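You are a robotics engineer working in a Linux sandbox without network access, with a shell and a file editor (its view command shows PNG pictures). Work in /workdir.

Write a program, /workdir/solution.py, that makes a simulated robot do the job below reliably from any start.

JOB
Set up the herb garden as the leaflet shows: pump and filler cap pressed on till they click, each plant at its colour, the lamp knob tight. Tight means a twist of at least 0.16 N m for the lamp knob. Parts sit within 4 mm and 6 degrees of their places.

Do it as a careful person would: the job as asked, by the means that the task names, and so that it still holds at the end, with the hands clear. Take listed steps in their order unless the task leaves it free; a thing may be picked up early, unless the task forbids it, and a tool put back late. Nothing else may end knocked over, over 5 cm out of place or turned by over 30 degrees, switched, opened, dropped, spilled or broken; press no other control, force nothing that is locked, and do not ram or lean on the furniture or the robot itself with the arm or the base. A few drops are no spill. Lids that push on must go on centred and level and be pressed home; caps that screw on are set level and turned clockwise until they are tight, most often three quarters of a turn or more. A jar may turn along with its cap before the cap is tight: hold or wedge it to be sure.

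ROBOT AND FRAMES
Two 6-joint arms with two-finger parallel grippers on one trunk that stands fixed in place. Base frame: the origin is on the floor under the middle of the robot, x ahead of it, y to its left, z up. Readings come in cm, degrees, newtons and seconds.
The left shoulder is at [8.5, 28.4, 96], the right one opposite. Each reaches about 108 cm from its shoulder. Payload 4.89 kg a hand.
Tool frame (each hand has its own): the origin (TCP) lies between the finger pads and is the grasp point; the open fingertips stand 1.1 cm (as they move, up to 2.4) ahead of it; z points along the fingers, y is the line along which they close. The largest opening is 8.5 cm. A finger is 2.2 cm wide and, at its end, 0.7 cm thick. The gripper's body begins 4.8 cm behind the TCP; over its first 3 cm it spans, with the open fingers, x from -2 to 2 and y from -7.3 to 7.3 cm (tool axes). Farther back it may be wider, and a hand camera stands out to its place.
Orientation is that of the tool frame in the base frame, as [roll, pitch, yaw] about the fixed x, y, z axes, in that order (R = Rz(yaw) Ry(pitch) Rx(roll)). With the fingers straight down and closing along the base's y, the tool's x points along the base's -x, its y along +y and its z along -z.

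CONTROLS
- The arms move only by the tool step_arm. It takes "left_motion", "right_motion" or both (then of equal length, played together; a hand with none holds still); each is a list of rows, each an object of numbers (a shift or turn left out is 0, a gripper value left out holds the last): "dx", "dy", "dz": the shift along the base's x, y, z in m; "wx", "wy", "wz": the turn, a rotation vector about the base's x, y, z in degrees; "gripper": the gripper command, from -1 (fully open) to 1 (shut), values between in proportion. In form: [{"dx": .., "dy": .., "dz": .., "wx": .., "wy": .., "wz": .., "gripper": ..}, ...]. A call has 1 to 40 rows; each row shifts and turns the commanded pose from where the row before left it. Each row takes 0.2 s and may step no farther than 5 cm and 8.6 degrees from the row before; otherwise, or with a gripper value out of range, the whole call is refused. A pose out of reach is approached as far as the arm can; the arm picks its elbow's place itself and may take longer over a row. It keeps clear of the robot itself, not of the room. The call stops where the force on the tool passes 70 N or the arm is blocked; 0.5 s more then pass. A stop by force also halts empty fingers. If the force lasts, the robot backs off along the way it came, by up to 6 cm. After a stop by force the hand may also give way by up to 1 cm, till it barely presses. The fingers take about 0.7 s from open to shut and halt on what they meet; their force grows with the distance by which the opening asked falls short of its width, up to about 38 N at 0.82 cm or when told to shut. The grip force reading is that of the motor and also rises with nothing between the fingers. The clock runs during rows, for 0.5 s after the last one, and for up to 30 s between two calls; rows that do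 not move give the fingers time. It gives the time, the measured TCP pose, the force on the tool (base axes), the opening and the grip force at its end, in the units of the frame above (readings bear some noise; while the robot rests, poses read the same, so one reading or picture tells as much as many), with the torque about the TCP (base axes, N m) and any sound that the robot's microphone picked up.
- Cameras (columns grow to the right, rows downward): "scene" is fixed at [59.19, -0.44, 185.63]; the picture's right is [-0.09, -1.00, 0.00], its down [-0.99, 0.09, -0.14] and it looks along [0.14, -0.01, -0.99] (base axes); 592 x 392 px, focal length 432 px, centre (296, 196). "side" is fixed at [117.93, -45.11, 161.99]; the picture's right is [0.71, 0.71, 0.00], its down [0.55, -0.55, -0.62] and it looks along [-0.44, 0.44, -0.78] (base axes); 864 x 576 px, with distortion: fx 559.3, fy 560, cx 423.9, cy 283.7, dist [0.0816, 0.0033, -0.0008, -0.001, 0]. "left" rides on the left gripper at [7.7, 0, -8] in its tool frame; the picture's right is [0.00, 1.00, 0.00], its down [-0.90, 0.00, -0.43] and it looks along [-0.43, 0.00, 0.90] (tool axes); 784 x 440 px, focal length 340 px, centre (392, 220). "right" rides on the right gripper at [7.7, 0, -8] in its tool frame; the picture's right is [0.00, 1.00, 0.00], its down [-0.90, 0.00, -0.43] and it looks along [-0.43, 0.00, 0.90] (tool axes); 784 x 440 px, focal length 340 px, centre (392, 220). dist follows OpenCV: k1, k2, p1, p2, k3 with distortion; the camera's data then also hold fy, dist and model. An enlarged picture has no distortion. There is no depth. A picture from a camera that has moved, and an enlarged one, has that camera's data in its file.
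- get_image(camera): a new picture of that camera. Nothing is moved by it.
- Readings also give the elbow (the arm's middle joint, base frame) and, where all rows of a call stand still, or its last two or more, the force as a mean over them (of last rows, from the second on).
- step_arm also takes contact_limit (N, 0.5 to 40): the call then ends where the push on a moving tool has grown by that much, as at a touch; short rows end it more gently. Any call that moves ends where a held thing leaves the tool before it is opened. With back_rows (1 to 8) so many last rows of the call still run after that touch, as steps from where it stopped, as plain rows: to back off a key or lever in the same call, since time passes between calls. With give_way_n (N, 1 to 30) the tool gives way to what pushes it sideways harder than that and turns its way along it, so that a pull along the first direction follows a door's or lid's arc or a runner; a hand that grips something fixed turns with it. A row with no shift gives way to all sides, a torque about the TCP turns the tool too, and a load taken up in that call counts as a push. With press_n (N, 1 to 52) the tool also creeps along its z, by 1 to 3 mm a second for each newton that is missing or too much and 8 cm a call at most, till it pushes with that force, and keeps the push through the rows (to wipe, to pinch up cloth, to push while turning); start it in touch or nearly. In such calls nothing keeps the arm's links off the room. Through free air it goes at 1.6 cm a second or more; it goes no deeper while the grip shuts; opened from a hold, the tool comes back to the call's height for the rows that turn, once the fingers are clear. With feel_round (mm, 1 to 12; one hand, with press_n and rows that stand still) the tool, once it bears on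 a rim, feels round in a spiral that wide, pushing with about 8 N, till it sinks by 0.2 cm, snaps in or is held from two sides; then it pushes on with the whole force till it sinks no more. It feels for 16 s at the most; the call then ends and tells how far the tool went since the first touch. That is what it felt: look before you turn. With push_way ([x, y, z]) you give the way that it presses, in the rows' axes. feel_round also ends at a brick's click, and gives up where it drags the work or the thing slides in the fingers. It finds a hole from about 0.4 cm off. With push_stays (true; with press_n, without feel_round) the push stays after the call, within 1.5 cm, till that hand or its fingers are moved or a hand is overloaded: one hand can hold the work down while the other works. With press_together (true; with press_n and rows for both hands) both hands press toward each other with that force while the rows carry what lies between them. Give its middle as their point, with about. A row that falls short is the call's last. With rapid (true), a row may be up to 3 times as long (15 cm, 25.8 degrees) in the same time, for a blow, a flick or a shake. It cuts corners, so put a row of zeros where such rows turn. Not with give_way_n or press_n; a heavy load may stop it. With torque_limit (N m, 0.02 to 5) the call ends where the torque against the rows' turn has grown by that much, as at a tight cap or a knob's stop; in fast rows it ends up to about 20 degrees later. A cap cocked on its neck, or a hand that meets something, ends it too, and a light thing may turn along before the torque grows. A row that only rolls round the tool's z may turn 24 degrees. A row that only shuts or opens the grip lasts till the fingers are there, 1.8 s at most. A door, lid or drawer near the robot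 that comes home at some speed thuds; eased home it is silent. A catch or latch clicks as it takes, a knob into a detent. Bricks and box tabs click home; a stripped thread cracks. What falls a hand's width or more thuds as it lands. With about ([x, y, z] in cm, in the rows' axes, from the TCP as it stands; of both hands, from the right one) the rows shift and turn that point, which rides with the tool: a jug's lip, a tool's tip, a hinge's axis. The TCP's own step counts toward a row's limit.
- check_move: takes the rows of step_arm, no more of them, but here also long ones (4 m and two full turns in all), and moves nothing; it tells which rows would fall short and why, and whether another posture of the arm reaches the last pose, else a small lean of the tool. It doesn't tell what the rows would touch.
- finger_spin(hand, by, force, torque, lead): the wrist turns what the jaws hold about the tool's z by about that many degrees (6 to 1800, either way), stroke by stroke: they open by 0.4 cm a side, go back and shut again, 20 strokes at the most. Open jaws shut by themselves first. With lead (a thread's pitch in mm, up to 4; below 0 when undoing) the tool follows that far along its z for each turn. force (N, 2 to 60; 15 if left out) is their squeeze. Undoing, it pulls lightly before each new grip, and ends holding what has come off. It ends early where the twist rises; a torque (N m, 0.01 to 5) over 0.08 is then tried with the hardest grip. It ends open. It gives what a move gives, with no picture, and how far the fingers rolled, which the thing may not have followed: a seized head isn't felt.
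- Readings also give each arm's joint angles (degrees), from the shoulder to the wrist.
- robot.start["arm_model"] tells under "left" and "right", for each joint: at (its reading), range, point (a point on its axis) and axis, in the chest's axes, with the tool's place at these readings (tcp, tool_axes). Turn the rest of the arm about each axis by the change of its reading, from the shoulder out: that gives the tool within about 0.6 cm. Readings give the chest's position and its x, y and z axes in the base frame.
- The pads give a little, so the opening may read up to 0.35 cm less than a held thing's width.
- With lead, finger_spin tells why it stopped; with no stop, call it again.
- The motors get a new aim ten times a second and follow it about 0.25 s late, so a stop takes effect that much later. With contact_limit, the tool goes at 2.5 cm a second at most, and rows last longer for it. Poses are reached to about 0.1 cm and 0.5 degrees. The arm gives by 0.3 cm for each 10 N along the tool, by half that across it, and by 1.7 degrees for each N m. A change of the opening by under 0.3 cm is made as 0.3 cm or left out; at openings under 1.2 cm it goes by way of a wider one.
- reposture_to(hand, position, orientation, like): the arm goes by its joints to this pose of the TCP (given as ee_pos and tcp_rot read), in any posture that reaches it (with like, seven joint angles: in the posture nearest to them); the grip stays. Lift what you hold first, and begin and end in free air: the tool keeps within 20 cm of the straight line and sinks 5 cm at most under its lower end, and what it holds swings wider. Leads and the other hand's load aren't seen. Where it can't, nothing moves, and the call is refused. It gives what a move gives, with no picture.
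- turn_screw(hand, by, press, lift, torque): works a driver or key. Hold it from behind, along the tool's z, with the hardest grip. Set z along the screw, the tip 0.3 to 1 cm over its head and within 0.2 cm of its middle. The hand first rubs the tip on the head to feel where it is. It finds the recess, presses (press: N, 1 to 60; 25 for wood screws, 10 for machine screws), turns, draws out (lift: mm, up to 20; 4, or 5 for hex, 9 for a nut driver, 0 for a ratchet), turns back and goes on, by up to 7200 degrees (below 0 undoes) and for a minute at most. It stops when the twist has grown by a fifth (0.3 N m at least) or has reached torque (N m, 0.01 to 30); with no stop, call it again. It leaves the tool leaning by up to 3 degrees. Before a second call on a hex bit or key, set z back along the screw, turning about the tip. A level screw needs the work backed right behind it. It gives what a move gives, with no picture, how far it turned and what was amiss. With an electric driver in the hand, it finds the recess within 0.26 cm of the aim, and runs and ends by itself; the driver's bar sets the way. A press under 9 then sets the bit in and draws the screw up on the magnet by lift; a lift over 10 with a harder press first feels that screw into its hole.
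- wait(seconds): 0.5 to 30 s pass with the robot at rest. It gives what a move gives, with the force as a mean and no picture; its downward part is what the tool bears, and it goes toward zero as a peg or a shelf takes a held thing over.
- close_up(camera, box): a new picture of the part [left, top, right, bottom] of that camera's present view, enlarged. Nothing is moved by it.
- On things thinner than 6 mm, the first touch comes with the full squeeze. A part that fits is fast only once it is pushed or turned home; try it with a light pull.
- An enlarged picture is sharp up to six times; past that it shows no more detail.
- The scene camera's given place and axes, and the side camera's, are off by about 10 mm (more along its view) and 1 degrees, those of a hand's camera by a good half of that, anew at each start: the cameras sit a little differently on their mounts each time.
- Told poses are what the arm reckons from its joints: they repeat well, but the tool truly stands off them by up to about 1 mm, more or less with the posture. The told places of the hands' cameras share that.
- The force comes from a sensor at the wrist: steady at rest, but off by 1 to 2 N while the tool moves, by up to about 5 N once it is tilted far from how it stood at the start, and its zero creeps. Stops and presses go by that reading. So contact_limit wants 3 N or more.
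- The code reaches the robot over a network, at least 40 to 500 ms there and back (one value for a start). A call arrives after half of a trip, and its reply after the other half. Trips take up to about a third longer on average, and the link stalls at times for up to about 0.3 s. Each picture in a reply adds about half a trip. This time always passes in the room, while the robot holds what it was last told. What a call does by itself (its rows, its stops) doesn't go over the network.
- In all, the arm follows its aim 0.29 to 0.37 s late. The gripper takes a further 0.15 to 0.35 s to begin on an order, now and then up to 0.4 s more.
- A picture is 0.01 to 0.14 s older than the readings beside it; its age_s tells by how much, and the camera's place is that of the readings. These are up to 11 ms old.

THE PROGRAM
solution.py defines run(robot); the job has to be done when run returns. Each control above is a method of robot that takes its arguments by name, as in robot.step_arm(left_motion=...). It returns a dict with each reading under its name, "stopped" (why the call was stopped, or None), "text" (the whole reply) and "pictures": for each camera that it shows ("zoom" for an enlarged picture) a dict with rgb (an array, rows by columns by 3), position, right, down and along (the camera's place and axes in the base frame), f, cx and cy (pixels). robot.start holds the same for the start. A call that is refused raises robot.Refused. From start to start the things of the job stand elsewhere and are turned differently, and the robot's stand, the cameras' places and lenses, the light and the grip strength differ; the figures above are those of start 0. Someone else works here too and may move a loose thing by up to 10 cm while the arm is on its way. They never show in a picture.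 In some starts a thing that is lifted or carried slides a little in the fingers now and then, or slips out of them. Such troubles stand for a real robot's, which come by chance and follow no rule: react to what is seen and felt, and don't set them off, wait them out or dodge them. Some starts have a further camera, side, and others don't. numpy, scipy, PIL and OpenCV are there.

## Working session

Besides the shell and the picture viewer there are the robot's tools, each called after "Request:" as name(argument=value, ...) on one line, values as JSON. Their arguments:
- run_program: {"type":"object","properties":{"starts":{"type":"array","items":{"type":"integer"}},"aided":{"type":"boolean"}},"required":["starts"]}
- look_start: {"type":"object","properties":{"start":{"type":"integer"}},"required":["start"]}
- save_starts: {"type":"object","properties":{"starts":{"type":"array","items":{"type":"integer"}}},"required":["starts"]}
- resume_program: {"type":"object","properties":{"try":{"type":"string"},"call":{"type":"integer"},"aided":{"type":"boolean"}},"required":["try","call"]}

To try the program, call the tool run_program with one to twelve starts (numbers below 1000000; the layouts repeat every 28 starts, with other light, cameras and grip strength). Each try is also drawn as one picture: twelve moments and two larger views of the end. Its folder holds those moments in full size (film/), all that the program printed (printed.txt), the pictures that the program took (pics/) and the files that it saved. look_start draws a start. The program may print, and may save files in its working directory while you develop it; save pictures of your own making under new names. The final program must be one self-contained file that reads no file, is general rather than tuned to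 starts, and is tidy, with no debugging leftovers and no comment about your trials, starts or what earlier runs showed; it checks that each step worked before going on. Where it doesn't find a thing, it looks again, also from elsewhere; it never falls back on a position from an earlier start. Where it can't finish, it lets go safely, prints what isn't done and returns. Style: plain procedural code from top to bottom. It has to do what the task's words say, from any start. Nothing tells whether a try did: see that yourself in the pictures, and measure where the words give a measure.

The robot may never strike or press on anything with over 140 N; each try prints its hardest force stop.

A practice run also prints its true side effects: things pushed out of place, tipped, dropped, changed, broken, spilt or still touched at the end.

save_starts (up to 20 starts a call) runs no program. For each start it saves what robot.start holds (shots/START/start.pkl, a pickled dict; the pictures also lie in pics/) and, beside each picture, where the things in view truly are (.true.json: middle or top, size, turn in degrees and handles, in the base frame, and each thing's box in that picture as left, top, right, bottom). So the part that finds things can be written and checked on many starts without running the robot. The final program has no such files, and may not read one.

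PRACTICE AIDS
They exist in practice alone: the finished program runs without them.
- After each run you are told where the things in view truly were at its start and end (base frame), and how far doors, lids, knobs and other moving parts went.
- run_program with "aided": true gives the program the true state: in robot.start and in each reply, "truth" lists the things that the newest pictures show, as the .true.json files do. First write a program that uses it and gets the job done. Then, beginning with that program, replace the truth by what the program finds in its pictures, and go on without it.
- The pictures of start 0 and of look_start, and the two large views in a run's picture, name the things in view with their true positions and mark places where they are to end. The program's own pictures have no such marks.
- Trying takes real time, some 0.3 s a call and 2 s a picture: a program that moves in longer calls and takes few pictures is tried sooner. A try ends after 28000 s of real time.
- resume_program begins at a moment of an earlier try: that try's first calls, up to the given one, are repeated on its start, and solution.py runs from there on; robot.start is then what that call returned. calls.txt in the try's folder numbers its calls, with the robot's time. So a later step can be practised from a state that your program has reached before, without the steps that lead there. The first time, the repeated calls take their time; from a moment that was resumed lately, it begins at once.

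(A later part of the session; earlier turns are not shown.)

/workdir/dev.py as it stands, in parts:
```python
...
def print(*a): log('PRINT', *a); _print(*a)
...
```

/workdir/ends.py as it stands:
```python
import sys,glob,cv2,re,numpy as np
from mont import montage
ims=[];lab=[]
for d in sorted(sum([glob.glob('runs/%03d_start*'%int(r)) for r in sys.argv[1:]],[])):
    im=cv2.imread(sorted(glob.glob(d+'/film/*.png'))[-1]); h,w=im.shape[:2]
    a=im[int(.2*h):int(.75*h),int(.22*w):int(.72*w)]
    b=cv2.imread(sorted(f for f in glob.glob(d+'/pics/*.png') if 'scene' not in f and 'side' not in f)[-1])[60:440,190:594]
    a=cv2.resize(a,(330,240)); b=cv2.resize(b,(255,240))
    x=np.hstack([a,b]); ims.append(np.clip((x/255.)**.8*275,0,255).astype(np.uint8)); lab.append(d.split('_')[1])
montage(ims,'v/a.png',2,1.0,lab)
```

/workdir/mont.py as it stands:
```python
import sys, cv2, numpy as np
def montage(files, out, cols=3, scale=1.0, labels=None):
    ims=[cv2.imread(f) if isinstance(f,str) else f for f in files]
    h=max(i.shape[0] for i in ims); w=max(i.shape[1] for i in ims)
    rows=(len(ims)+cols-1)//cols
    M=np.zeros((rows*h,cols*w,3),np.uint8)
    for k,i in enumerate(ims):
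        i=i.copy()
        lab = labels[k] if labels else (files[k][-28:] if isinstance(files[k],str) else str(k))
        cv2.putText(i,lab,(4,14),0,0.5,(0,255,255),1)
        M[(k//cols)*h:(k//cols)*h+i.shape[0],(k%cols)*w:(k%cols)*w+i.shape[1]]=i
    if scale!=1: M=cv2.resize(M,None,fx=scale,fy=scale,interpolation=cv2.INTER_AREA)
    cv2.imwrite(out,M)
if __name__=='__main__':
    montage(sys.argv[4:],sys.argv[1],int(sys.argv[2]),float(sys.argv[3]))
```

View /workdir/v/b.png

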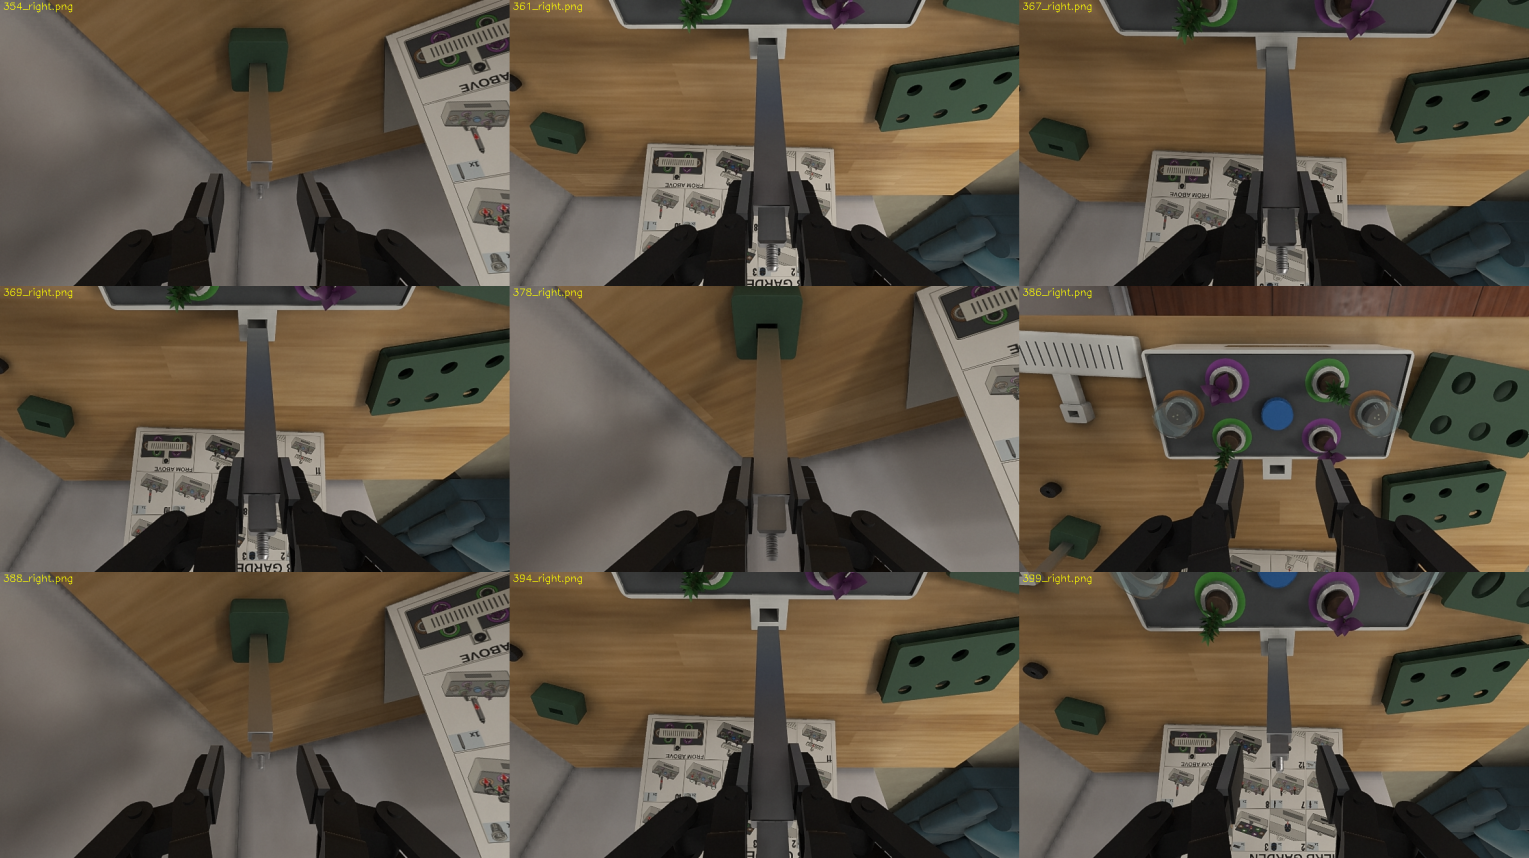

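Request:
run_program(starts=[190,191,192,193,194,195,196,197,198,199,200,201], aided=false)

```text
start 190: the program ran to its end; ended at 1147 s after 354 calls; force stops 0; side effects: none; picture: runs/067_start190/film.png
truly, at the start (base frame, cm): garden tank middle [89.1, 3.8, 78.1], turned -84.0 degrees; planting deck middle [69.2, 3.3, 75.1], turned -91.0 degrees; grow basket middle [69.2, 43.0, 76.9], turned -103.0 degrees; purple basil seedling middle [98.1, 39.4, 78.8], turned -121.0 degrees; grow basket middle [67.8, 37.0, 76.9], turned -103.0 degrees; purple basil seedling middle [86.3, 32.0, 78.8], turned -71.0 degrees; grow basket middle [66.4, 31.0, 76.9], turned -103.0 degrees; rosemary seedling middle [91.6, 28.8, 79.9], turned -21.0 degrees; grow basket middle [75.3, 41.6, 76.9], turned -103.0 degrees; rosemary seedling middle [89.5, 37.3, 79.9], turned 29.0 degrees; grow basket middle [73.9, 35.6, 76.9], turned -103.0 degrees; seed plug middle [92.8, 42.6, 77.2], turned 79.0 degrees; grow basket middle [72.5, 29.6, 76.9], turned -103.0 degrees; seed plug middle [94.8, 34.1, 77.2], turned 129.0 degrees; clear dome middle [101.1, -16.6, 75.8], turned -81.0 degrees; clear dome middle [92.9, -20.1, 75.8], turned -113.0 degrees
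truly, at the end (base frame, cm): garden tank middle [72.6, 2.7, 78.1], turned -90.0 degrees; planting deck middle [70.9, 2.7, 82.5], turned -90.0 degrees; grow basket middle [67.3, 8.5, 80.5], turned -106.0 degrees; purple basil seedling middle [74.3, 8.5, 82.8], turned -158.0 degrees; grow basket middle [67.4, -3.1, 80.5], turned -135.0 degrees; purple basil seedling middle [67.3, -3.1, 82.8], turned -31.0 degrees; grow basket middle [71.0, -8.7, 80.5], turned -46.0 degrees; rosemary seedling middle [74.5, -3.1, 83.9], turned -19.0 degrees; grow basket middle [70.8, 14.3, 80.5], turned -15.0 degrees; rosemary seedling middle [67.2, 8.4, 83.9], turned 31.0 degrees; grow basket middle [74.4, 8.5, 80.5], turned -135.0 degrees; seed plug middle [71.1, -8.7, 81.2], turned 80.0 degrees; grow basket middle [74.5, -3.1, 80.5], turned -149.0 degrees; seed plug middle [70.8, 14.3, 81.2], turned 131.0 degrees; clear dome middle [71.0, -8.7, 83.8], turned -96.0 degrees; clear dome middle [70.8, 14.3, 83.8], turned -112.0 degrees
The herb garden is set up.

start 191: the program ran to its end; ended at 1177 s after 367 calls; force stops 0; side effects: none; picture: runs/067_start191/film.png
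truly, at the start (base frame, cm): garden tank middle [89.0, 3.1, 78.1], turned -92.0 degrees; planting deck middle [70.4, 3.4, 75.1], turned -92.0 degrees; grow basket middle [68.8, 39.2, 76.9], turned -88.0 degrees; purple basil seedling middle [91.7, 38.8, 78.8], turned -98.0 degrees; grow basket middle [69.1, 33.0, 76.9], turned -88.0 degrees; purple basil seedling middle [83.8, 27.4, 78.8], turned -48.0 degrees; grow basket middle [69.3, 26.8, 76.9], turned -88.0 degrees; rosemary seedling middle [90.0, 26.5, 79.9], turned 2.0 degrees; grow basket middle [75.0, 39.4, 76.9], turned -88.0 degrees; rosemary seedling middle [84.7, 33.5, 79.9], turned 52.0 degrees; grow basket middle [75.2, 33.2, 76.9], turned -88.0 degrees; seed plug middle [85.5, 39.6, 77.2], turned 102.0 degrees; grow basket middle [75.5, 27.0, 76.9], turned -88.0 degrees; seed plug middle [90.8, 32.6, 77.2], turned 152.0 degrees; clear dome middle [97.1, -18.1, 75.8], turned -87.0 degrees; clear dome middle [97.6, -26.4, 75.8], turned -98.0 degrees
truly, at the end (base frame, cm): garden tank middle [73.3, 1.3, 78.1], turned -91.0 degrees; planting deck middle [71.5, 1.3, 82.5], turned -91.0 degrees; grow basket middle [68.0, 7.2, 80.5], turned -91.0 degrees; purple basil seedling middle [75.1, 7.1, 82.8], turned -1.0 degrees; grow basket middle [68.0, -4.4, 80.5], turned -46.0 degrees; purple basil seedling middle [67.9, -4.4, 82.8], turned -18.0 degrees; grow basket middle [71.4, -10.1, 80.5], turned -135.0 degrees; rosemary seedling middle [75.1, -4.5, 83.9], turned 10.0 degrees; grow basket middle [71.7, 12.8, 80.5], turned -1.0 degrees; rosemary seedling middle [67.9, 7.2, 83.9], turned 59.0 degrees; grow basket middle [75.2, 7.1, 80.5], turned -45.0 degrees; seed plug middle [71.3, -10.1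, 81.2], turned 94.0 degrees; grow basket middle [75.2, -4.5, 80.5], turned -31.0 degrees; seed plug middle [71.8, 12.8, 81.2], turned 144.0 degrees; clear dome middle [71.4, -10.1, 83.8], turned -88.0 degrees; clear dome middle [71.7, 12.8, 83.8], turned -100.0 degrees
The herb garden is set up.

start 192: the program ran to its end; ended at 1101 s after 361 calls; force stops 0; side effects: none; picture: runs/067_start192/film.png
truly, at the start (base frame, cm): garden tank middle [90.1, 3.8, 78.1], turned -84.0 degrees; planting deck middle [70.0, 2.5, 75.1], turned -88.0 degrees; grow basket middle [73.3, 41.6, 76.9], turned -118.0 degrees; purple basil seedling middle [95.0, 43.9, 78.8], turned -65.0 degrees; grow basket middle [70.4, 36.1, 76.9], turned -118.0 degrees; purple basil seedling middle [94.5, 30.0, 78.8], turned -15.0 degrees; grow basket middle [67.6, 30.6, 76.9], turned -118.0 degrees; rosemary seedling middle [100.2, 32.6, 79.9], turned 35.0 degrees; grow basket middle [78.8, 38.7, 76.9], turned -118.0 degrees; rosemary seedling middle [91.9, 35.6, 79.9], turned 85.0 degrees; grow basket middle [75.9, 33.2, 76.9], turned -118.0 degrees; seed plug middle [89.4, 41.3, 77.2], turned 135.0 degrees; grow basket middle [73.0, 27.7, 76.9], turned -118.0 degrees; seed plug middle [97.6, 38.2, 77.2], turned -175.0 degrees; clear dome middle [90.6, -16.5, 75.8], turned -104.0 degrees; clear dome middle [91.5, -23.9, 75.8], turned -111.0 degrees
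truly, at the end (base frame, cm): garden tank middle [74.3, -0.4, 78.1], turned -90.0 degrees; planting deck middle [72.7, -0.5, 82.5], turned -90.0 degrees; grow basket middle [69.1, 5.3, 80.5], turned -119.0 degrees; purple basil seedling middle [76.3, 5.2, 82.8], turned -3.0 degrees; grow basket middle [69.2, -6.4, 80.5], turned -132.0 degrees; purple basil seedling middle [69.3, -6.4, 82.8], turned 32.0 degrees; grow basket middle [72.7, -12.0, 80.5], turned -45.0 degrees; rosemary seedling middle [76.4, -6.3, 83.9], turned 41.0 degrees; grow basket middle [72.6, 11.0, 80.5], turned 151.0 degrees; rosemary seedling middle [69.1, 5.4, 83.9], turned 91.0 degrees; grow basket middle [76.4, 5.3, 80.5], turned -136.0 degrees; seed plug middle [72.6, -12.0, 81.2], turned 140.0 degrees; grow basket middle [76.4, -6.3, 80.5], turned -149.0 degrees; seed plug middle [72.7, 10.9, 81.2], turned -170.0 degrees; clear dome middle [72.7, -12.0, 83.8], turned -75.0 degrees; clear dome middle [72.7, 11.0, 83.8], turned -110.0 degrees
The herb garden is set up.

start 193: the program ran to its end; ended at 1146 s after 372 calls; force stops 0; side effects: none; picture: runs/067_start193/film.png
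truly, at the start (base frame, cm): garden tank middle [89.7, 4.6, 78.1], turned -84.0 degrees; planting deck middle [69.5, 3.4, 75.1], turned -90.0 degrees; grow basket middle [67.4, 44.0, 76.9], turned -88.0 degrees; purple basil seedling middle [95.5, 42.6, 78.8], turned -110.0 degrees; grow basket middle [67.6, 37.9, 76.9], turned -88.0 degrees; purple basil seedling middle [85.5, 33.0, 78.8], turned -60.0 degrees; grow basket middle [67.8, 31.7, 76.9], turned -88.0 degrees; rosemary seedling middle [91.3, 30.9, 79.9], turned -10.0 degrees; grow basket middle [73.6, 44.2, 76.9], turned -88.0 degrees; rosemary seedling middle [87.6, 38.8, 79.9], turned 40.0 degrees; grow basket middle [73.8, 38.0, 76.9], turned -88.0 degrees; seed plug middle [89.7, 44.7, 77.2], turned 90.0 degrees; grow basket middle [74.0, 31.8, 76.9], turned -88.0 degrees; seed plug middle [93.4, 36.7, 77.2], turned 140.0 degrees; clear dome middle [96.8, -17.9, 75.8], turned -90.0 degrees; clear dome middle [94.6, -28.5, 75.8], turned -108.0 degrees
truly, at the end (base frame, cm): garden tank middle [71.9, 3.2, 78.1], turned -90.0 degrees; planting deck middle [70.2, 3.3, 82.5], turned -90.0 degrees; grow basket middle [66.6, 9.0, 80.5], turned -90.0 degrees; purple basil seedling middle [73.7, 9.1, 82.8], turned -179.0 degrees; grow basket middle [66.6, -2.6, 80.5], turned -45.0 degrees; purple basil seedling middle [66.5, -2.6, 82.8], turned -28.0 degrees; grow basket middle [70.2, -8.2, 80.5], turned -134.0 degrees; rosemary seedling middle [73.7, -2.5, 83.9], turned -19.0 degrees; grow basket middle [70.1, 14.7, 80.5], turned 180.0 degrees; rosemary seedling middle [66.6, 9.0, 83.9], turned 15.0 degrees; grow basket middle [73.8, 9.1, 80.5], turned -45.0 degrees; seed plug middle [70.2,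 -8.3, 81.2], turned 95.0 degrees; grow basket middle [73.8, -2.5, 80.5], turned -30.0 degrees; seed plug middle [70.2, 14.7, 81.2], turned 145.0 degrees; clear dome middle [70.2, -8.3, 83.8], turned -90.0 degrees; clear dome middle [70.2, 14.8, 83.8], turned -108.0 degrees
pump: the fingers did not close on the pump
The herb garden is set up.

start 194: the program ran to its end; ended at 1071 s after 361 calls; force stops 0; side effects: none; picture: runs/067_start194/film.png
truly, at the start (base frame, cm): garden tank middle [90.7, 5.1, 78.1], turned -83.0 degrees; planting deck middle [71.9, 1.0, 75.1], turned -90.0 degrees; grow basket middle [65.3, 37.0, 76.9], turned -86.0 degrees; purple basil seedling middle [92.7, 40.8, 78.8], turned -88.0 degrees; grow basket middle [65.7, 30.8, 76.9], turned -86.0 degrees; purple basil seedling middle [87.0, 28.1, 78.8], turned -38.0 degrees; grow basket middle [66.1, 24.6, 76.9], turned -86.0 degrees; rosemary seedling middle [93.2, 28.4, 79.9], turned 12.0 degrees; grow basket middle [71.5, 37.4, 76.9], turned -86.0 degrees; rosemary seedling middle [86.8, 34.3, 79.9], turned 62.0 degrees; grow basket middle [71.9, 31.2, 76.9], turned -86.0 degrees; seed plug middle [86.5, 40.5, 77.2], turned 112.0 degrees; grow basket middle [72.3, 25.0, 76.9], turned -86.0 degrees; seed plug middle [93.0, 34.6, 77.2], turned 162.0 degrees; clear dome middle [101.2, -16.3, 75.8], turned -76.0 degrees; clear dome middle [95.9, -25.3, 75.8], turned -116.0 degrees
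truly, at the end (base frame, cm): garden tank middle [74.5, -0.9, 78.1], turned -90.0 degrees; planting deck middle [72.8, -1.0, 82.5], turned -90.0 degrees; grow basket middle [69.2, 4.8, 80.5], turned -90.0 degrees; purple basil seedling middle [76.4, 4.8, 82.8], turned -1.0 degrees; grow basket middle [69.2, -6.8, 80.5], turned -44.0 degrees; purple basil seedling middle [69.1, -6.9, 82.8], turned -47.0 degrees; grow basket middle [72.7, -12.5, 80.5], turned -135.0 degrees; rosemary seedling middle [76.4, -6.9, 83.9], turned 10.0 degrees; grow basket middle [72.9, 10.5, 80.5], turned -14.0 degrees; rosemary seedling middle [69.2, 4.9, 83.9], turned 60.0 degrees; grow basket middle [76.5, 4.8, 80.5], turned -45.0 degrees; seed plug middle [72.7, -12.5, 81.2], turned 109.0 degrees; grow basket middle [76.4, -6.9, 80.5], turned -31.0 degrees; seed plug middle [72.9, 10.5, 81.2], turned 160.0 degrees; clear dome middle [72.7, -12.5, 83.8], turned -107.0 degrees; clear dome middle [72.9, 10.5, 83.8], turned -110.0 degrees
pump: the fingers did not close on the pump
The herb garden is set up.

start 195: the program ran to its end; ended at 1155 s after 366 calls; force stops 0; side effects: none; picture: runs/067_start195/film.png
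truly, at the start (base frame, cm): garden tank middle [91.4, 4.6, 78.1], turned -99.0 degrees; planting deck middle [71.7, 5.6, 75.1], turned -91.0 degrees; grow basket middle [68.7, 43.0, 76.9], turned -91.0 degrees; purple basil seedling middle [91.3, 40.8, 78.8], turned -92.0 degrees; grow basket middle [68.6, 36.8, 76.9], turned -91.0 degrees; purple basil seedling middle [84.6, 28.7, 78.8], turned -42.0 degrees; grow basket middle [68.5, 30.6, 76.9], turned -91.0 degrees; rosemary seedling middle [90.8, 28.4, 79.9], turned 8.0 degrees; grow basket middle [74.9, 42.9, 76.9], turned -91.0 degrees; rosemary seedling middle [84.8, 34.8, 79.9], turned 58.0 degrees; grow basket middle [74.8, 36.7, 76.9], turned -91.0 degrees; seed plug middle [85.1, 41.0, 77.2], turned 108.0 degrees; grow basket middle [74.7, 30.5, 76.9], turned -91.0 degrees; seed plug middle [91.0, 34.6, 77.2], turned 158.0 degrees; clear dome middle [94.6, -17.8, 75.8], turned -64.0 degrees; clear dome middle [94.2, -25.7, 75.8], turned -85.0 degrees
truly, at the end (base frame, cm): garden tank middle [70.8, 5.1, 78.1], turned -90.0 degrees; planting deck middle [69.0, 5.1, 82.5], turned -90.0 degrees; grow basket middle [65.5, 10.9, 80.5], turned -90.0 degrees; purple basil seedling middle [72.6, 10.9, 82.8], turned -5.0 degrees; grow basket middle [65.5, -0.7, 80.5], turned -135.0 degrees; purple basil seedling middle [65.4, -0.7, 82.8], turned -46.0 degrees; grow basket middle [69.1, -6.5, 80.5], turned -45.0 degrees; rosemary seedling middle [72.7, -0.7, 83.9], turned 10.0 degrees; grow basket middle [69.0, 16.6, 80.5], turned 0.0 degrees; rosemary seedling middle [65.5, 11.0, 83.9], turned 61.0 degrees; grow basket middle [72.6, 10.9, 80.5], turned -136.0 degrees; seed plug middle [69.1, -6.4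, 81.2], turned 109.0 degrees; grow basket middle [72.7, -0.6, 80.5], turned -150.0 degrees; seed plug middle [68.9, 16.5, 81.2], turned 161.0 degrees; clear dome middle [69.0, 16.5, 83.8], turned -64.0 degrees; clear dome middle [69.1, -6.4, 83.8], turned -85.0 degrees
deck: the fingers did not close on the deck
The herb garden is set up.

start 196: the program ran to its end; ended at 1046 s after 356 calls; force stops 0; side effects: none; picture: runs/067_start196/film.png
truly, at the start (base frame, cm): garden tank middle [89.2, 4.0, 78.1], turned -85.0 degrees; planting deck middle [69.6, 4.8, 75.1], turned -88.0 degrees; grow basket middle [71.7, 41.4, 76.9], turned -116.0 degrees; purple basil seedling middle [95.5, 42.8, 78.8], turned -73.0 degrees; grow basket middle [69.0, 35.8, 76.9], turned -116.0 degrees; purple basil seedling middle [93.1, 29.1, 78.8], turned -23.0 degrees; grow basket middle [66.3, 30.2, 76.9], turned -116.0 degrees; rosemary seedling middle [99.1, 30.9, 79.9], turned 27.0 degrees; grow basket middle [77.3, 38.7, 76.9], turned -116.0 degrees; rosemary seedling middle [91.3, 35.1, 79.9], turned 77.0 degrees; grow basket middle [74.6, 33.1, 76.9], turned -116.0 degrees; seed plug middle [89.6, 41.0, 77.2], turned 127.0 degrees; grow basket middle [71.9, 27.5, 76.9], turned -116.0 degrees; seed plug middle [97.3, 36.8, 77.2], turned 177.0 degrees; clear dome middle [90.4, -17.7, 75.8], turned -64.0 degrees; clear dome middle [98.4, -26.5, 75.8], turned -104.0 degrees
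truly, at the end (base frame, cm): garden tank middle [74.0, -0.3, 78.1], turned -90.0 degrees; planting deck middle [72.3, -0.4, 82.5], turned -90.0 degrees; grow basket middle [68.7, 5.4, 80.5], turned -120.0 degrees; purple basil seedling middle [75.9, 5.4, 82.8], turned -12.0 degrees; grow basket middle [68.7, -6.2, 80.5], turned -134.0 degrees; purple basil seedling middle [68.6, -6.2, 82.8], turned -48.0 degrees; grow basket middle [72.3, -11.8, 80.5], turned -45.0 degrees; rosemary seedling middle [75.9, -6.3, 83.9], turned 41.0 degrees; grow basket middle [72.3, 11.2, 80.5], turned 150.0 degrees; rosemary seedling middle [68.7, 5.5, 83.9], turned 90.0 degrees; grow basket middle [76.0, 5.4, 80.5], turned -131.0 degrees; seed plug middle [72.3, -11.8, 81.2], turned 125.0 degrees; grow basket middle [75.9, -6.2, 80.5], turned -145.0 degrees; seed plug middle [72.4, 11.1, 81.2], turned 175.0 degrees; clear dome middle [72.3, 11.2, 83.8], turned -65.0 degrees; clear dome middle [72.3, -11.7, 83.8], turned -105.0 degrees
The herb garden is set up.

start 197: the program ran to its end; ended at 1053 s after 354 calls; force stops 0; side effects: none; picture: runs/067_start197/film.png
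truly, at the start (base frame, cm): garden tank middle [90.7, 2.9, 78.1], turned -79.0 degrees; planting deck middle [68.5, 8.5, 75.1], turned -90.0 degrees; grow basket middle [73.8, 45.3, 76.9], turned -105.0 degrees; purple basil seedling middle [95.9, 38.6, 78.8], turned -93.0 degrees; grow basket middle [72.1, 39.3, 76.9], turned -105.0 degrees; purple basil seedling middle [89.0, 26.6, 78.8], turned -43.0 degrees; grow basket middle [70.5, 33.4, 76.9], turned -105.0 degrees; rosemary seedling middle [95.2, 26.2, 79.9], turned 7.0 degrees; grow basket middle [79.7, 43.7, 76.9], turned -105.0 degrees; rosemary seedling middle [89.3, 32.7, 79.9], turned 57.0 degrees; grow basket middle [78.1, 37.7, 76.9], turned -105.0 degrees; seed plug middle [89.7, 38.9, 77.2], turned 107.0 degrees; grow basket middle [76.5, 31.7, 76.9], turned -105.0 degrees; seed plug middle [95.5, 32.4, 77.2], turned 157.0 degrees; clear dome middle [93.9, -18.1, 75.8], turned -93.0 degrees; clear dome middle [91.0, -25.9, 75.8], turned -119.0 degrees
truly, at the end (base frame, cm): garden tank middle [74.5, -1.3, 78.1], turned -90.0 degrees; planting deck middle [72.8, -1.3, 82.5], turned -90.0 degrees; grow basket middle [69.2, 4.5, 80.5], turned -106.0 degrees; purple basil seedling middle [76.4, 4.4, 82.8], turned -15.0 degrees; grow basket middle [69.2, -7.1, 80.5], turned -135.0 degrees; purple basil seedling middle [69.2, -7.1, 82.8], turned -47.0 degrees; grow basket middle [72.9, -12.7, 80.5], turned -48.0 degrees; rosemary seedling middle [76.3, -7.1, 83.9], turned 11.0 degrees; grow basket middle [72.7, 10.3, 80.5], turned 164.0 degrees; rosemary seedling middle [69.1, 4.5, 83.9], turned 60.0 degrees; grow basket middle [76.4, 4.4, 80.5], turned -135.0 degrees; seed plug middle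 [72.8, -12.7, 81.2], turned 106.0 degrees; grow basket middle [76.3, -7.1, 80.5], turned -150.0 degrees; seed plug middle [72.7, 10.2, 81.2], turned 160.0 degrees; clear dome middle [72.8, -12.8, 83.8], turned -93.0 degrees; clear dome middle [72.8, 10.2, 83.8], turned -118.0 degrees
The herb garden is set up.

start 198: the program ran to its end; ended at 1112 s after 353 calls; force stops 0; side effects: none; picture: runs/067_start198/film.png
truly, at the start (base frame, cm): garden tank middle [91.6, 5.2, 78.1], turned -92.0 degrees; planting deck middle [68.8, 3.2, 75.1], turned -88.0 degrees; grow basket middle [70.3, 45.0, 76.9], turned -88.0 degrees; purple basil seedling middle [93.0, 42.9, 78.8], turned -83.0 degrees; grow basket middle [70.5, 38.8, 76.9], turned -88.0 degrees; purple basil seedling middle [88.2, 29.9, 78.8], turned -33.0 degrees; grow basket middle [70.8, 32.6, 76.9], turned -88.0 degrees; rosemary seedling middle [94.4, 30.6, 79.9], turned 17.0 degrees; grow basket middle [76.4, 45.2, 76.9], turned -88.0 degrees; rosemary seedling middle [87.5, 36.1, 79.9], turned 67.0 degrees; grow basket middle [76.7, 39.1, 76.9], turned -88.0 degrees; seed plug middle [86.8, 42.2, 77.2], turned 117.0 degrees; grow basket middle [77.0, 32.9, 76.9], turned -88.0 degrees; seed plug middle [93.7, 36.8, 77.2], turned 167.0 degrees; clear dome middle [93.7, -18.9, 75.8], turned -106.0 degrees; clear dome middle [91.8, -29.5, 75.8], turned -91.0 degrees
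truly, at the end (base frame, cm): garden tank middle [72.6, 2.7, 78.1], turned -90.0 degrees; planting deck middle [70.9, 2.6, 82.5], turned -90.0 degrees; grow basket middle [67.4, 8.4, 80.5], turned -90.0 degrees; purple basil seedling middle [74.5, 8.5, 82.8], turned 1.0 degrees; grow basket middle [67.4, -3.1, 80.5], turned -46.0 degrees; purple basil seedling middle [67.3, -3.1, 82.8], turned -30.0 degrees; grow basket middle [70.9, -8.8, 80.5], turned -134.0 degrees; rosemary seedling middle [74.5, -3.3, 83.9], turned 10.0 degrees; grow basket middle [71.0, 14.2, 80.5], turned 0.0 degrees; rosemary seedling middle [67.4, 8.4, 83.9], turned 59.0 degrees; grow basket middle [74.6, 8.5, 80.5], turned -45.0 degrees; seed plug middle [71.0, -8.8, 81.2], turned 110.0 degrees; grow basket middle [74.6, -3.3, 80.5], turned -31.0 degrees; seed plug middle [71.0, 14.3, 81.2], turned 160.0 degrees; clear dome middle [71.0, 14.2, 83.8], turned -105.0 degrees; clear dome middle [70.9, -8.8, 83.8], turned -91.0 degrees
The herb garden is set up.

start 199: the program ran to its end; ended at 1132 s after 370 calls; force stops 0; side effects: none; picture: runs/067_start199/film.png
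truly, at the start (base frame, cm): garden tank middle [89.4, 5.1, 78.1], turned -90.0 degrees; planting deck middle [72.2, 1.0, 75.1], turned -91.0 degrees; grow basket middle [67.7, 37.4, 76.9], turned -64.0 degrees; purple basil seedling middle [95.8, 43.8, 78.8], turned -81.0 degrees; grow basket middle [70.3, 31.8, 76.9], turned -64.0 degrees; purple basil seedling middle [91.5, 30.6, 78.8], turned -31.0 degrees; grow basket middle [73.0, 26.2, 76.9], turned -64.0 degrees; rosemary seedling middle [97.6, 31.6, 79.9], turned 19.0 degrees; grow basket middle [73.2, 40.0, 76.9], turned -64.0 degrees; rosemary seedling middle [90.6, 36.8, 79.9], turned 69.0 degrees; grow basket middle [75.9, 34.5, 76.9], turned -64.0 degrees; seed plug middle [89.6, 42.9, 77.2], turned 119.0 degrees; grow basket middle [78.6, 28.9, 76.9], turned -64.0 degrees; seed plug middle [96.7, 37.7, 77.2], turned 169.0 degrees; clear dome middle [95.7, -17.4, 75.8], turned -81.0 degrees; clear dome middle [94.6, -29.8, 75.8], turned -108.0 degrees
truly, at the end (base frame, cm): garden tank middle [74.8, -1.7, 78.1], turned -90.0 degrees; planting deck middle [73.1, -1.7, 82.5], turned -90.0 degrees; grow basket middle [69.4, 4.0, 80.5], turned -61.0 degrees; purple basil seedling middle [76.8, 4.1, 82.8], turned 0.0 degrees; grow basket middle [69.6, -7.5, 80.5], turned -45.0 degrees; purple basil seedling middle [69.6, -7.4, 82.8], turned -32.0 degrees; grow basket middle [73.1, -13.2, 80.5], turned -123.0 degrees; rosemary seedling middle [76.6, -7.5, 83.9], turned 11.0 degrees; grow basket middle [73.1, 9.8, 80.5], turned -149.0 degrees; rosemary seedling middle [69.3, 4.0, 83.9], turned 60.0 degrees; grow basket middle [76.7, 4.1, 80.5], turned -44.0 degrees; seed plug middle [73.0, -13.2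, 81.2], turned 6.0 degrees; grow basket middle [76.7, -7.5, 80.5], turned -30.0 degrees; seed plug middle [73.1, 9.8, 81.2], turned 175.0 degrees; clear dome middle [73.2, -13.2, 83.8], turned -79.0 degrees; clear dome middle [73.1, 9.8, 83.8], turned -107.0 degrees
seed plug 1: it slipped out of the fingers
The herb garden is set up.

start 200: the program ran to its end; ended at 1039 s after 353 calls; force stops 0; side effects: none; picture: runs/067_start200/film.png
truly, at the start (base frame, cm): garden tank middle [93.0, 3.8, 78.1], turned -85.0 degrees; planting deck middle [73.1, 1.3, 75.1], turned -96.0 degrees; grow basket middle [65.7, 36.4, 76.9], turned -85.0 degrees; purple basil seedling middle [89.9, 41.3, 78.8], turned -83.0 degrees; grow basket middle [66.2, 30.2, 76.9], turned -85.0 degrees; purple basil seedling middle [85.3, 28.3, 78.8], turned -33.0 degrees; grow basket middle [66.7, 24.0, 76.9], turned -85.0 degrees; rosemary seedling middle [91.5, 29.0, 79.9], turned 17.0 degrees; grow basket middle [71.8, 36.9, 76.9], turned -85.0 degrees; rosemary seedling middle [84.5, 34.4, 79.9], turned 67.0 degrees; grow basket middle [72.4, 30.7, 76.9], turned -85.0 degrees; seed plug middle [83.8, 40.6, 77.2], turned 117.0 degrees; grow basket middle [72.9, 24.5, 76.9], turned -85.0 degrees; seed plug middle [90.7, 35.2, 77.2], turned 167.0 degrees; clear dome middle [94.2, -16.0, 75.8], turned -80.0 degrees; clear dome middle [93.0, -25.4, 75.8], turned -115.0 degrees
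truly, at the end (base frame, cm): garden tank middle [74.1, -0.4, 78.1], turned -90.0 degrees; planting deck middle [72.4, -0.4, 82.5], turned -90.0 degrees; grow basket middle [68.8, 5.4, 80.5], turned -90.0 degrees; purple basil seedling middle [76.1, 5.5, 82.8], turned 8.0 degrees; grow basket middle [68.9, -6.2, 80.5], turned -48.0 degrees; purple basil seedling middle [68.9, -6.3, 82.8], turned -44.0 degrees; grow basket middle [72.4, -11.9, 80.5], turned -134.0 degrees; rosemary seedling middle [76.0, -6.1, 83.9], turned 13.0 degrees; grow basket middle [72.5, 11.0, 80.5], turned 0.0 degrees; rosemary seedling middle [68.8, 5.4, 83.9], turned 59.0 degrees; grow basket middle [76.1, 5.4, 80.5], turned -49.0 degrees; seed plug middle [72.4, -11.9, 81.2], turned 110.0 degrees; grow basket middle [76.0, -6.2, 80.5], turned -43.0 degrees; seed plug middle [72.6, 11.0, 81.2], turned 160.0 degrees; clear dome middle [72.6, 11.1, 83.8], turned -79.0 degrees; clear dome middle [72.4, -11.9, 83.8], turned -115.0 degrees
The herb garden is set up.

start 201: the program ran to its end; ended at 1093 s after 364 calls; force stops 0; side effects: none; picture: runs/067_start201/film.png
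truly, at the start (base frame, cm): garden tank middle [91.0, 4.0, 78.1], turned -91.0 degrees; planting deck middle [71.0, 3.1, 75.1], turned -85.0 degrees; grow basket middle [70.2, 36.8, 76.9], turned -94.0 degrees; purple basil seedling middle [92.4, 37.0, 78.8], turned -91.0 degrees; grow basket middle [69.7, 30.6, 76.9], turned -94.0 degrees; purple basil seedling middle [85.9, 24.8, 78.8], turned -41.0 degrees; grow basket middle [69.3, 24.4, 76.9], turned -94.0 degrees; rosemary seedling middle [92.1, 24.6, 79.9], turned 9.0 degrees; grow basket middle [76.4, 36.3, 76.9], turned -94.0 degrees; rosemary seedling middle [86.1, 31.0, 79.9], turned 59.0 degrees; grow basket middle [75.9, 30.2, 76.9], turned -94.0 degrees; seed plug middle [86.2, 37.2, 77.2], turned 109.0 degrees; grow basket middle [75.5, 24.0, 76.9], turned -94.0 degrees; seed plug middle [92.3, 30.8, 77.2], turned 159.0 degrees; clear dome middle [92.9, -17.9, 75.8], turned -105.0 degrees; clear dome middle [92.9, -26.0, 75.8], turned -100.0 degrees
truly, at the end (base frame, cm): garden tank middle [74.4, -0.8, 78.1], turned -90.0 degrees; planting deck middle [72.7, -0.9, 82.5], turned -90.0 degrees; grow basket middle [69.1, 5.0, 80.5], turned -90.0 degrees; purple basil seedling middle [76.3, 4.9, 82.8], turned -1.0 degrees; grow basket middle [69.2, -6.7, 80.5], turned -137.0 degrees; purple basil seedling middle [69.2, -6.8, 82.8], turned -36.0 degrees; grow basket middle [72.7, -12.4, 80.5], turned -45.0 degrees; rosemary seedling middle [76.2, -6.7, 83.9], turned 10.0 degrees; grow basket middle [72.7, 10.6, 80.5], turned 180.0 degrees; rosemary seedling middle [69.0, 5.0, 83.9], turned 60.0 degrees; grow basket middle [76.3, 5.0, 80.5], turned -136.0 degrees; seed plug middle [72.6,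 -12.3, 81.2], turned 110.0 degrees; grow basket middle [76.3, -6.7, 80.5], turned -136.0 degrees; seed plug middle [72.7, 10.6, 81.2], turned 161.0 degrees; clear dome middle [72.7, 10.6, 83.8], turned -105.0 degrees; clear dome middle [72.7, -12.3, 83.8], turned -103.0 degrees
deck: the fingers did not close on the deck
The herb garden is set up.
```

```bash
cd /workdir; python3 ends.py 067; for s in 193 194 195 199 201; do echo $s: $(ls runs/067_start$s/pics | grep png | tr '\n' ' ' | sed 's/.png//g; s/_right/r/g; s/_left/l/g; s/_scene/s/g'); done; cmp solution.py final_v8.py && cmp solution.py runs/067_start201/solution.py && echo same
```

```text
193: 000l 000r 000s 000_side 006s 009l 011l 014l 016l 019l 021l 024l 026l 029l 033r 036r 038r 041r 044r 046r 049r 051r 054r 058r 067r 069r 076r 085r 090l 093l 100l 106l 107l 109l 117l 120l 128l 132r 139r 147r 150l 157l 163l 165l 172l 178l 180l 187l 192l 194l 201l 207l 209l 216l 221l 223l 230l 235l 238l 244l 250l 252l 258l 264l 267l 273l 279l 281l 287l 293l 295l 301l 307l 309l 315l 321l 325r 331r 337r 339r 345r 350r 352r 356r 358r 364r 369r 372r 375r 381r 389r 392r 398r 405r 409r 413r 416r 419r 422r
194: 000l 000r 000s 000_side 006s 009l 011l 014l 016l 019l 021l 024l 026l 029l 033r 035r 038r 040r 043r 045r 048r 050r 053r 057r 066r 068r 076r 084r 089l 092l 099l 105l 106l 108l 117l 121r 128r 136r 139l 146l 152l 154l 161l 167l 169l 176l 181l 183l 190l 196l 198l 205l 210l 212l 219l 224l 227l 233l 239l 241l 247l 253l 256l 263l 268l 270l 277l 282l 284l 291l 296l 298l 305l 310l 314r 321r 326r 328r 335r 340r 342r 345r 347r 354r 359r 362r 364r 371r 376r 379r 385r 392r 396r 400r 403r 406r 409r
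195: 000l 000r 000s 000_side 006s 009l 011l 014l 016l 019l 021l 024l 026l 029l 033r 036r 038r 041r 044r 046r 049r 051r 054r 058r 066r 075r 080l 082l 092l 094l 096l 104l 109l 110l 113l 123l 126r 133r 141r 145l 152l 157l 160l 166l 172l 174l 181l 187l 189l 196l 201l 203l 210l 215l 218l 224l 230l 232l 239l 244l 246l 253l 258l 261l 268l 273l 276l 282l 287l 290l 296l 301l 304l 310l 315l 320r 326r 331r 333r 340r 345r 347r 350r 353r 360r 365r 368r 371r 377r 382r 385r 392r 399r 403r 406r 410r 413r 416r
199: 000l 000r 000s 000_side 006s 009l 011l 014l 016l 019l 021l 024l 026l 029l 033r 036r 038r 041r 044r 046r 049r 051r 054r 058r 066r 075r 080l 082l 089l 098l 099l 101l 110l 114r 121r 129r 132l 139l 145l 147l 154l 160l 162l 169l 175l 177l 184l 189l 191l 198l 204l 206l 212l 218l 220l 227l 232l 234l 241l 246l 250l 256l 262l 264l 270l 276l 278l 287l 290l 292l 295l 302l 307l 310l 316l 321l 326r 332r 337r 339r 346r 351r 353r 356r 358r 365r 370r 373r 375r 381r 387r 390r 396r 403r 407r 411r 414r 417r 420r
201: 000l 000r 000s 000_side 006s 009l 011l 014l 016l 019l 021l 024l 026l 029l 033r 036r 038r 041r 044r 046r 049r 051r 054r 058r 066r 075r 080l 082l 092l 094l 097l 104l 110l 111l 113l 122l 126r 133r 141r 144l 151l 157l 159l 166l 172l 174l 181l 186l 188l 195l 201l 203l 210l 215l 217l 224l 229l 232l 238l 244l 246l 252l 258l 261l 267l 273l 275l 281l 287l 289l 295l 301l 303l 309l 315l 319r 325r 331r 333r 339r 344r 346r 350r 352r 358r 363r 367r 369r 375r 380r 383r 390r 397r 401r 405r 408r 411r 414r
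same
```

View /workdir/v/a.png

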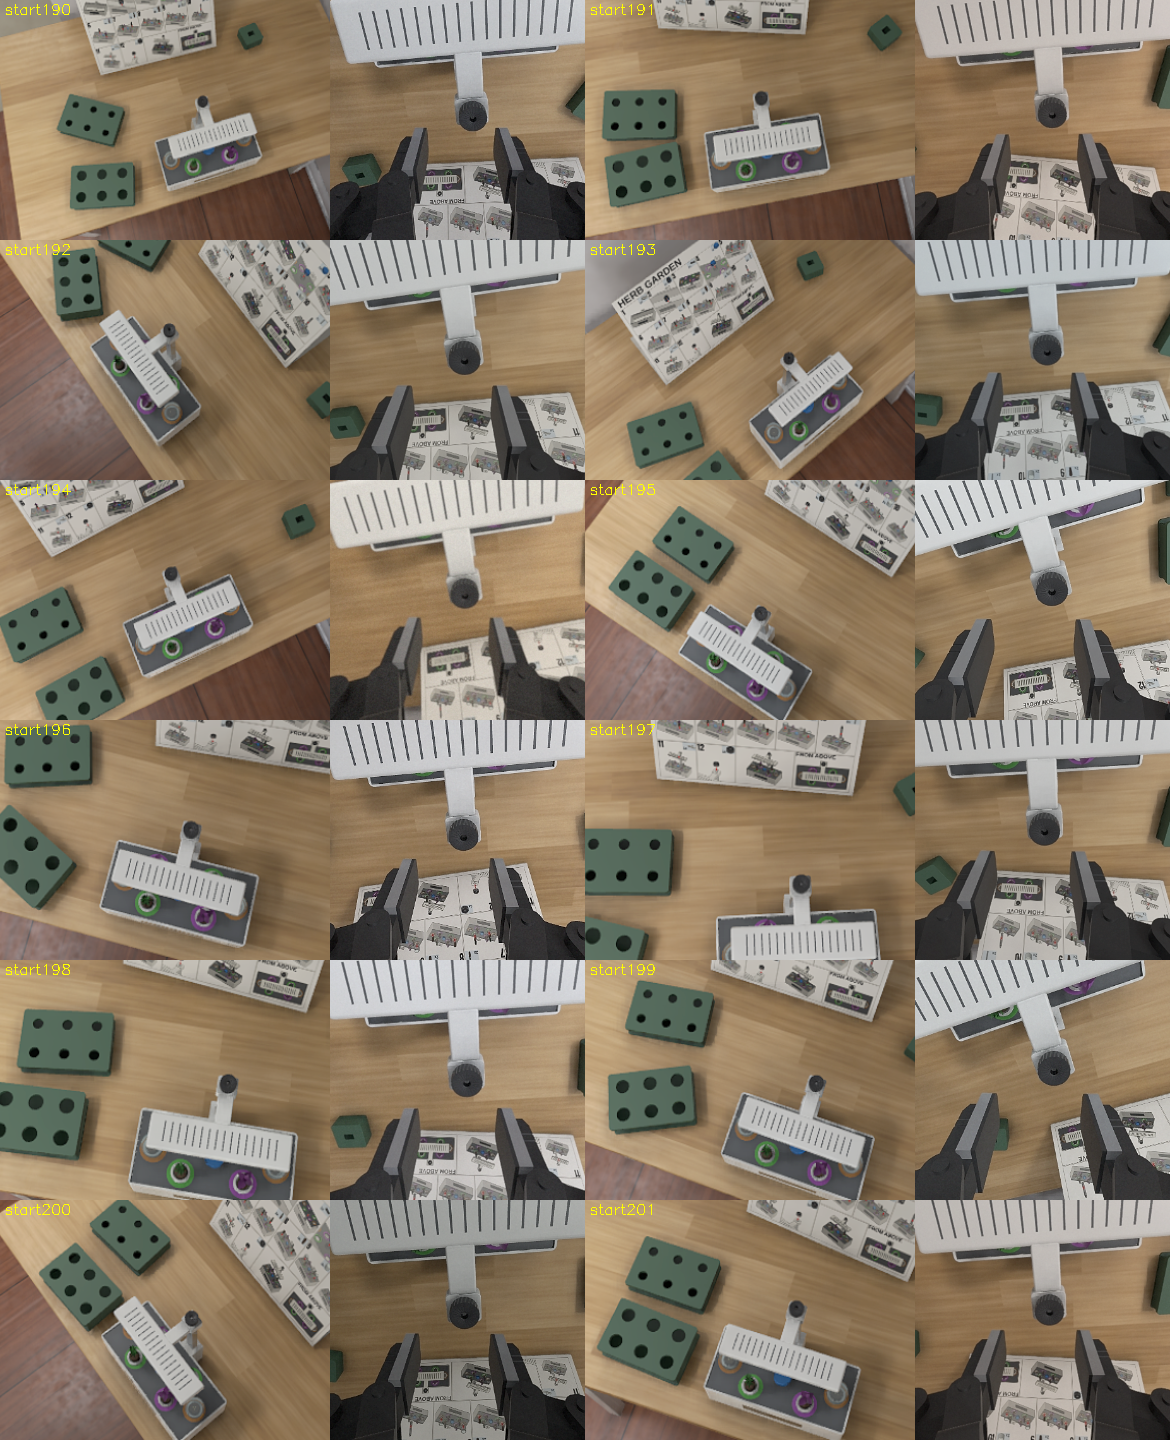

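```bash
cd /workdir/runs && python3 /workdir/mont.py /workdir/v/b.png 4 0.5 067_start193/pics/058_right.png 067_start193/pics/067_right.png 067_start194/pics/057_right.png 067_start194/pics/066_right.png 067_start195/pics/082_left.png 067_start195/pics/094_left.png 067_start201/pics/082_left.png 067_start201/pics/094_left.png 067_start199/pics/278_left.png 067_start199/pics/287_left.png 067_start199/pics/290_left.png 067_start199/pics/295_left.png; for s in 179 181 184 189; do echo $s: $(ls 066_start$s/pics | grep png | tr '\n' ' ' | sed 's/.png//g; s/_right/r/g; s/_left/l/g; s/_scene/s/g' | cut -d' ' -f22-); done
```

```text
179: 051r 054r 058r 066r 068r 070r 079r 084l 087l 094l 102l 103l 105l 114l 118r 125r 133r 136l 143l 152l 154l 161l 167l 169l 176l 181l 183l 190l 198l 200l 207l 212l 215l 221l 227l 229l 235l 241l 243l 250l 255l 258l 265l 270l 272l 279l 284l 286l 293l 298l 300l 307l 312l 316r 323r 328r 330r 337r 342r 344r 347r 349r 356r 361r 364r 366r 375r 377r 379r 385r 390r 394r 400r 407r 411r 415r 418r 421r 424r
181: 051r 054r 058r 066r 075r 080l 082l 092l 094l 096l 103l 109l 110l 112l 122l 126r 133r 141r 144l 151l 157l 159l 166l 172l 174l 181l 189l 191l 198l 203l 205l 212l 217l 220l 226l 232l 234l 241l 246l 248l 255l 260l 263l 270l 275l 277l 284l 289l 291l 298l 303l 305l 312l 317l 321r 328r 333r 335r 342r 347r 349r 352r 354r 361r 367r 369r 376r 378r 386r 388r 394r 399r 402r 404r 411r 416r 419r 425r 433r 436r 440r 443r 446r 449r
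184: 051r 054r 058r 066r 075r 080l 082l 089l 095l 096l 099l 107l 111r 119r 121r 128r 136r 140l 147l 152l 155l 161l 167l 169l 176l 185l 187l 194l 199l 201l 208l 213l 216l 222l 228l 230l 236l 242l 244l 251l 256l 259l 266l 271l 273l 280l 285l 287l 294l 299l 301l 308l 313l 317r 324r 329r 331r 337r 343r 345r 348r 350r 356r 362r 365r 367r 373r 379r 382r 388r 395r 399r 402r 406r 409r 412r
189: 051r 054r 058r 066r 075r 080l 082l 094l 097l 099l 103l 105l 112l 118l 119l 121l 131l 134r 141r 149r 152l 159l 165l 167l 174l 179l 181l 188l 194l 196l 203l 208l 210l 217l 222l 225l 231l 237l 239l 245l 251l 253l 255l 262l 267l 270l 277l 282l 284l 291l 296l 298l 305l 310l 312l 319l 324l 328r 335r 340r 342r 349r 351r 358r 363r 365r 368r 370r 377r 382r 385r 387r 394r 399r 402r 408r 415r 419r 422r 426r 429r 432r
```

View /workdir/v/b.png

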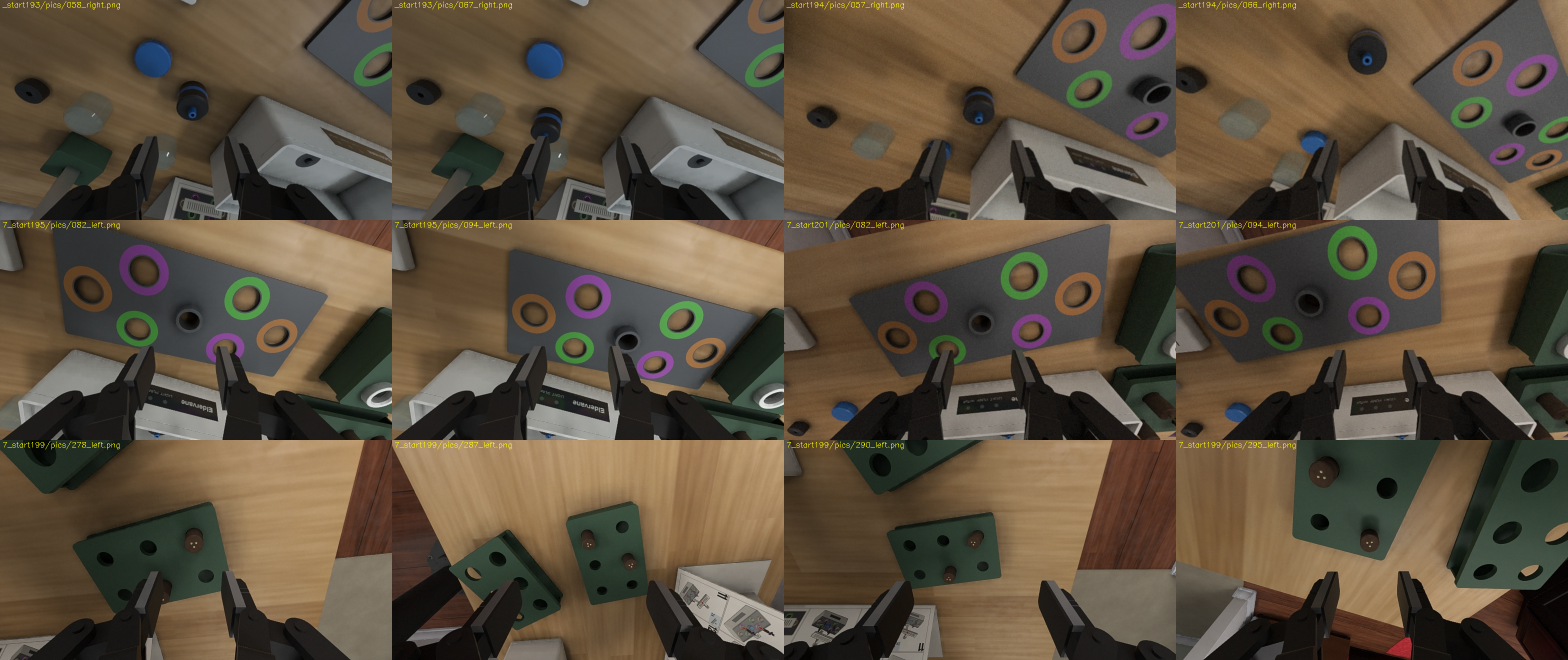

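```bash
cd /workdir && grep -nE "open\(|pickle|truth|aided|imwrite|imread|import " solution.py; echo ---; grep -niE "#.*(trial|start [0-9]|earlier run|practice|debug)" solution.py; echo ---; grep -n "print(" solution.py; python3 -c "import ast;ast.parse(open('solution.py').read());print('ok')"; cat runs/066_*/printed.txt runs/067_*/printed.txt | sed 's/.*: //; s/on the .*//' | sort | uniq -c
```

```text
7:import itertools
9:import cv2
10:import numpy as np
11:from scipy.optimize import least_squares, linear_sum_assignment
12:from scipy.spatial.transform import Rotation
---
---
1462:            print(f"{name}: {trouble}")
1544:            print(f"tank: {trouble}")
1632:        print(f"{hand} hand: {trouble}")
1653:            print(f"Stopped: {trouble}. Not done: {', '.join(what for what, _ in STEPS[index:])}.")
1656:        print("The herb garden is set up.")
ok
     24 The herb garden is set up.
      2 it did not go in
      2 it slipped out of the fingers
      8 the fingers did not close 
```

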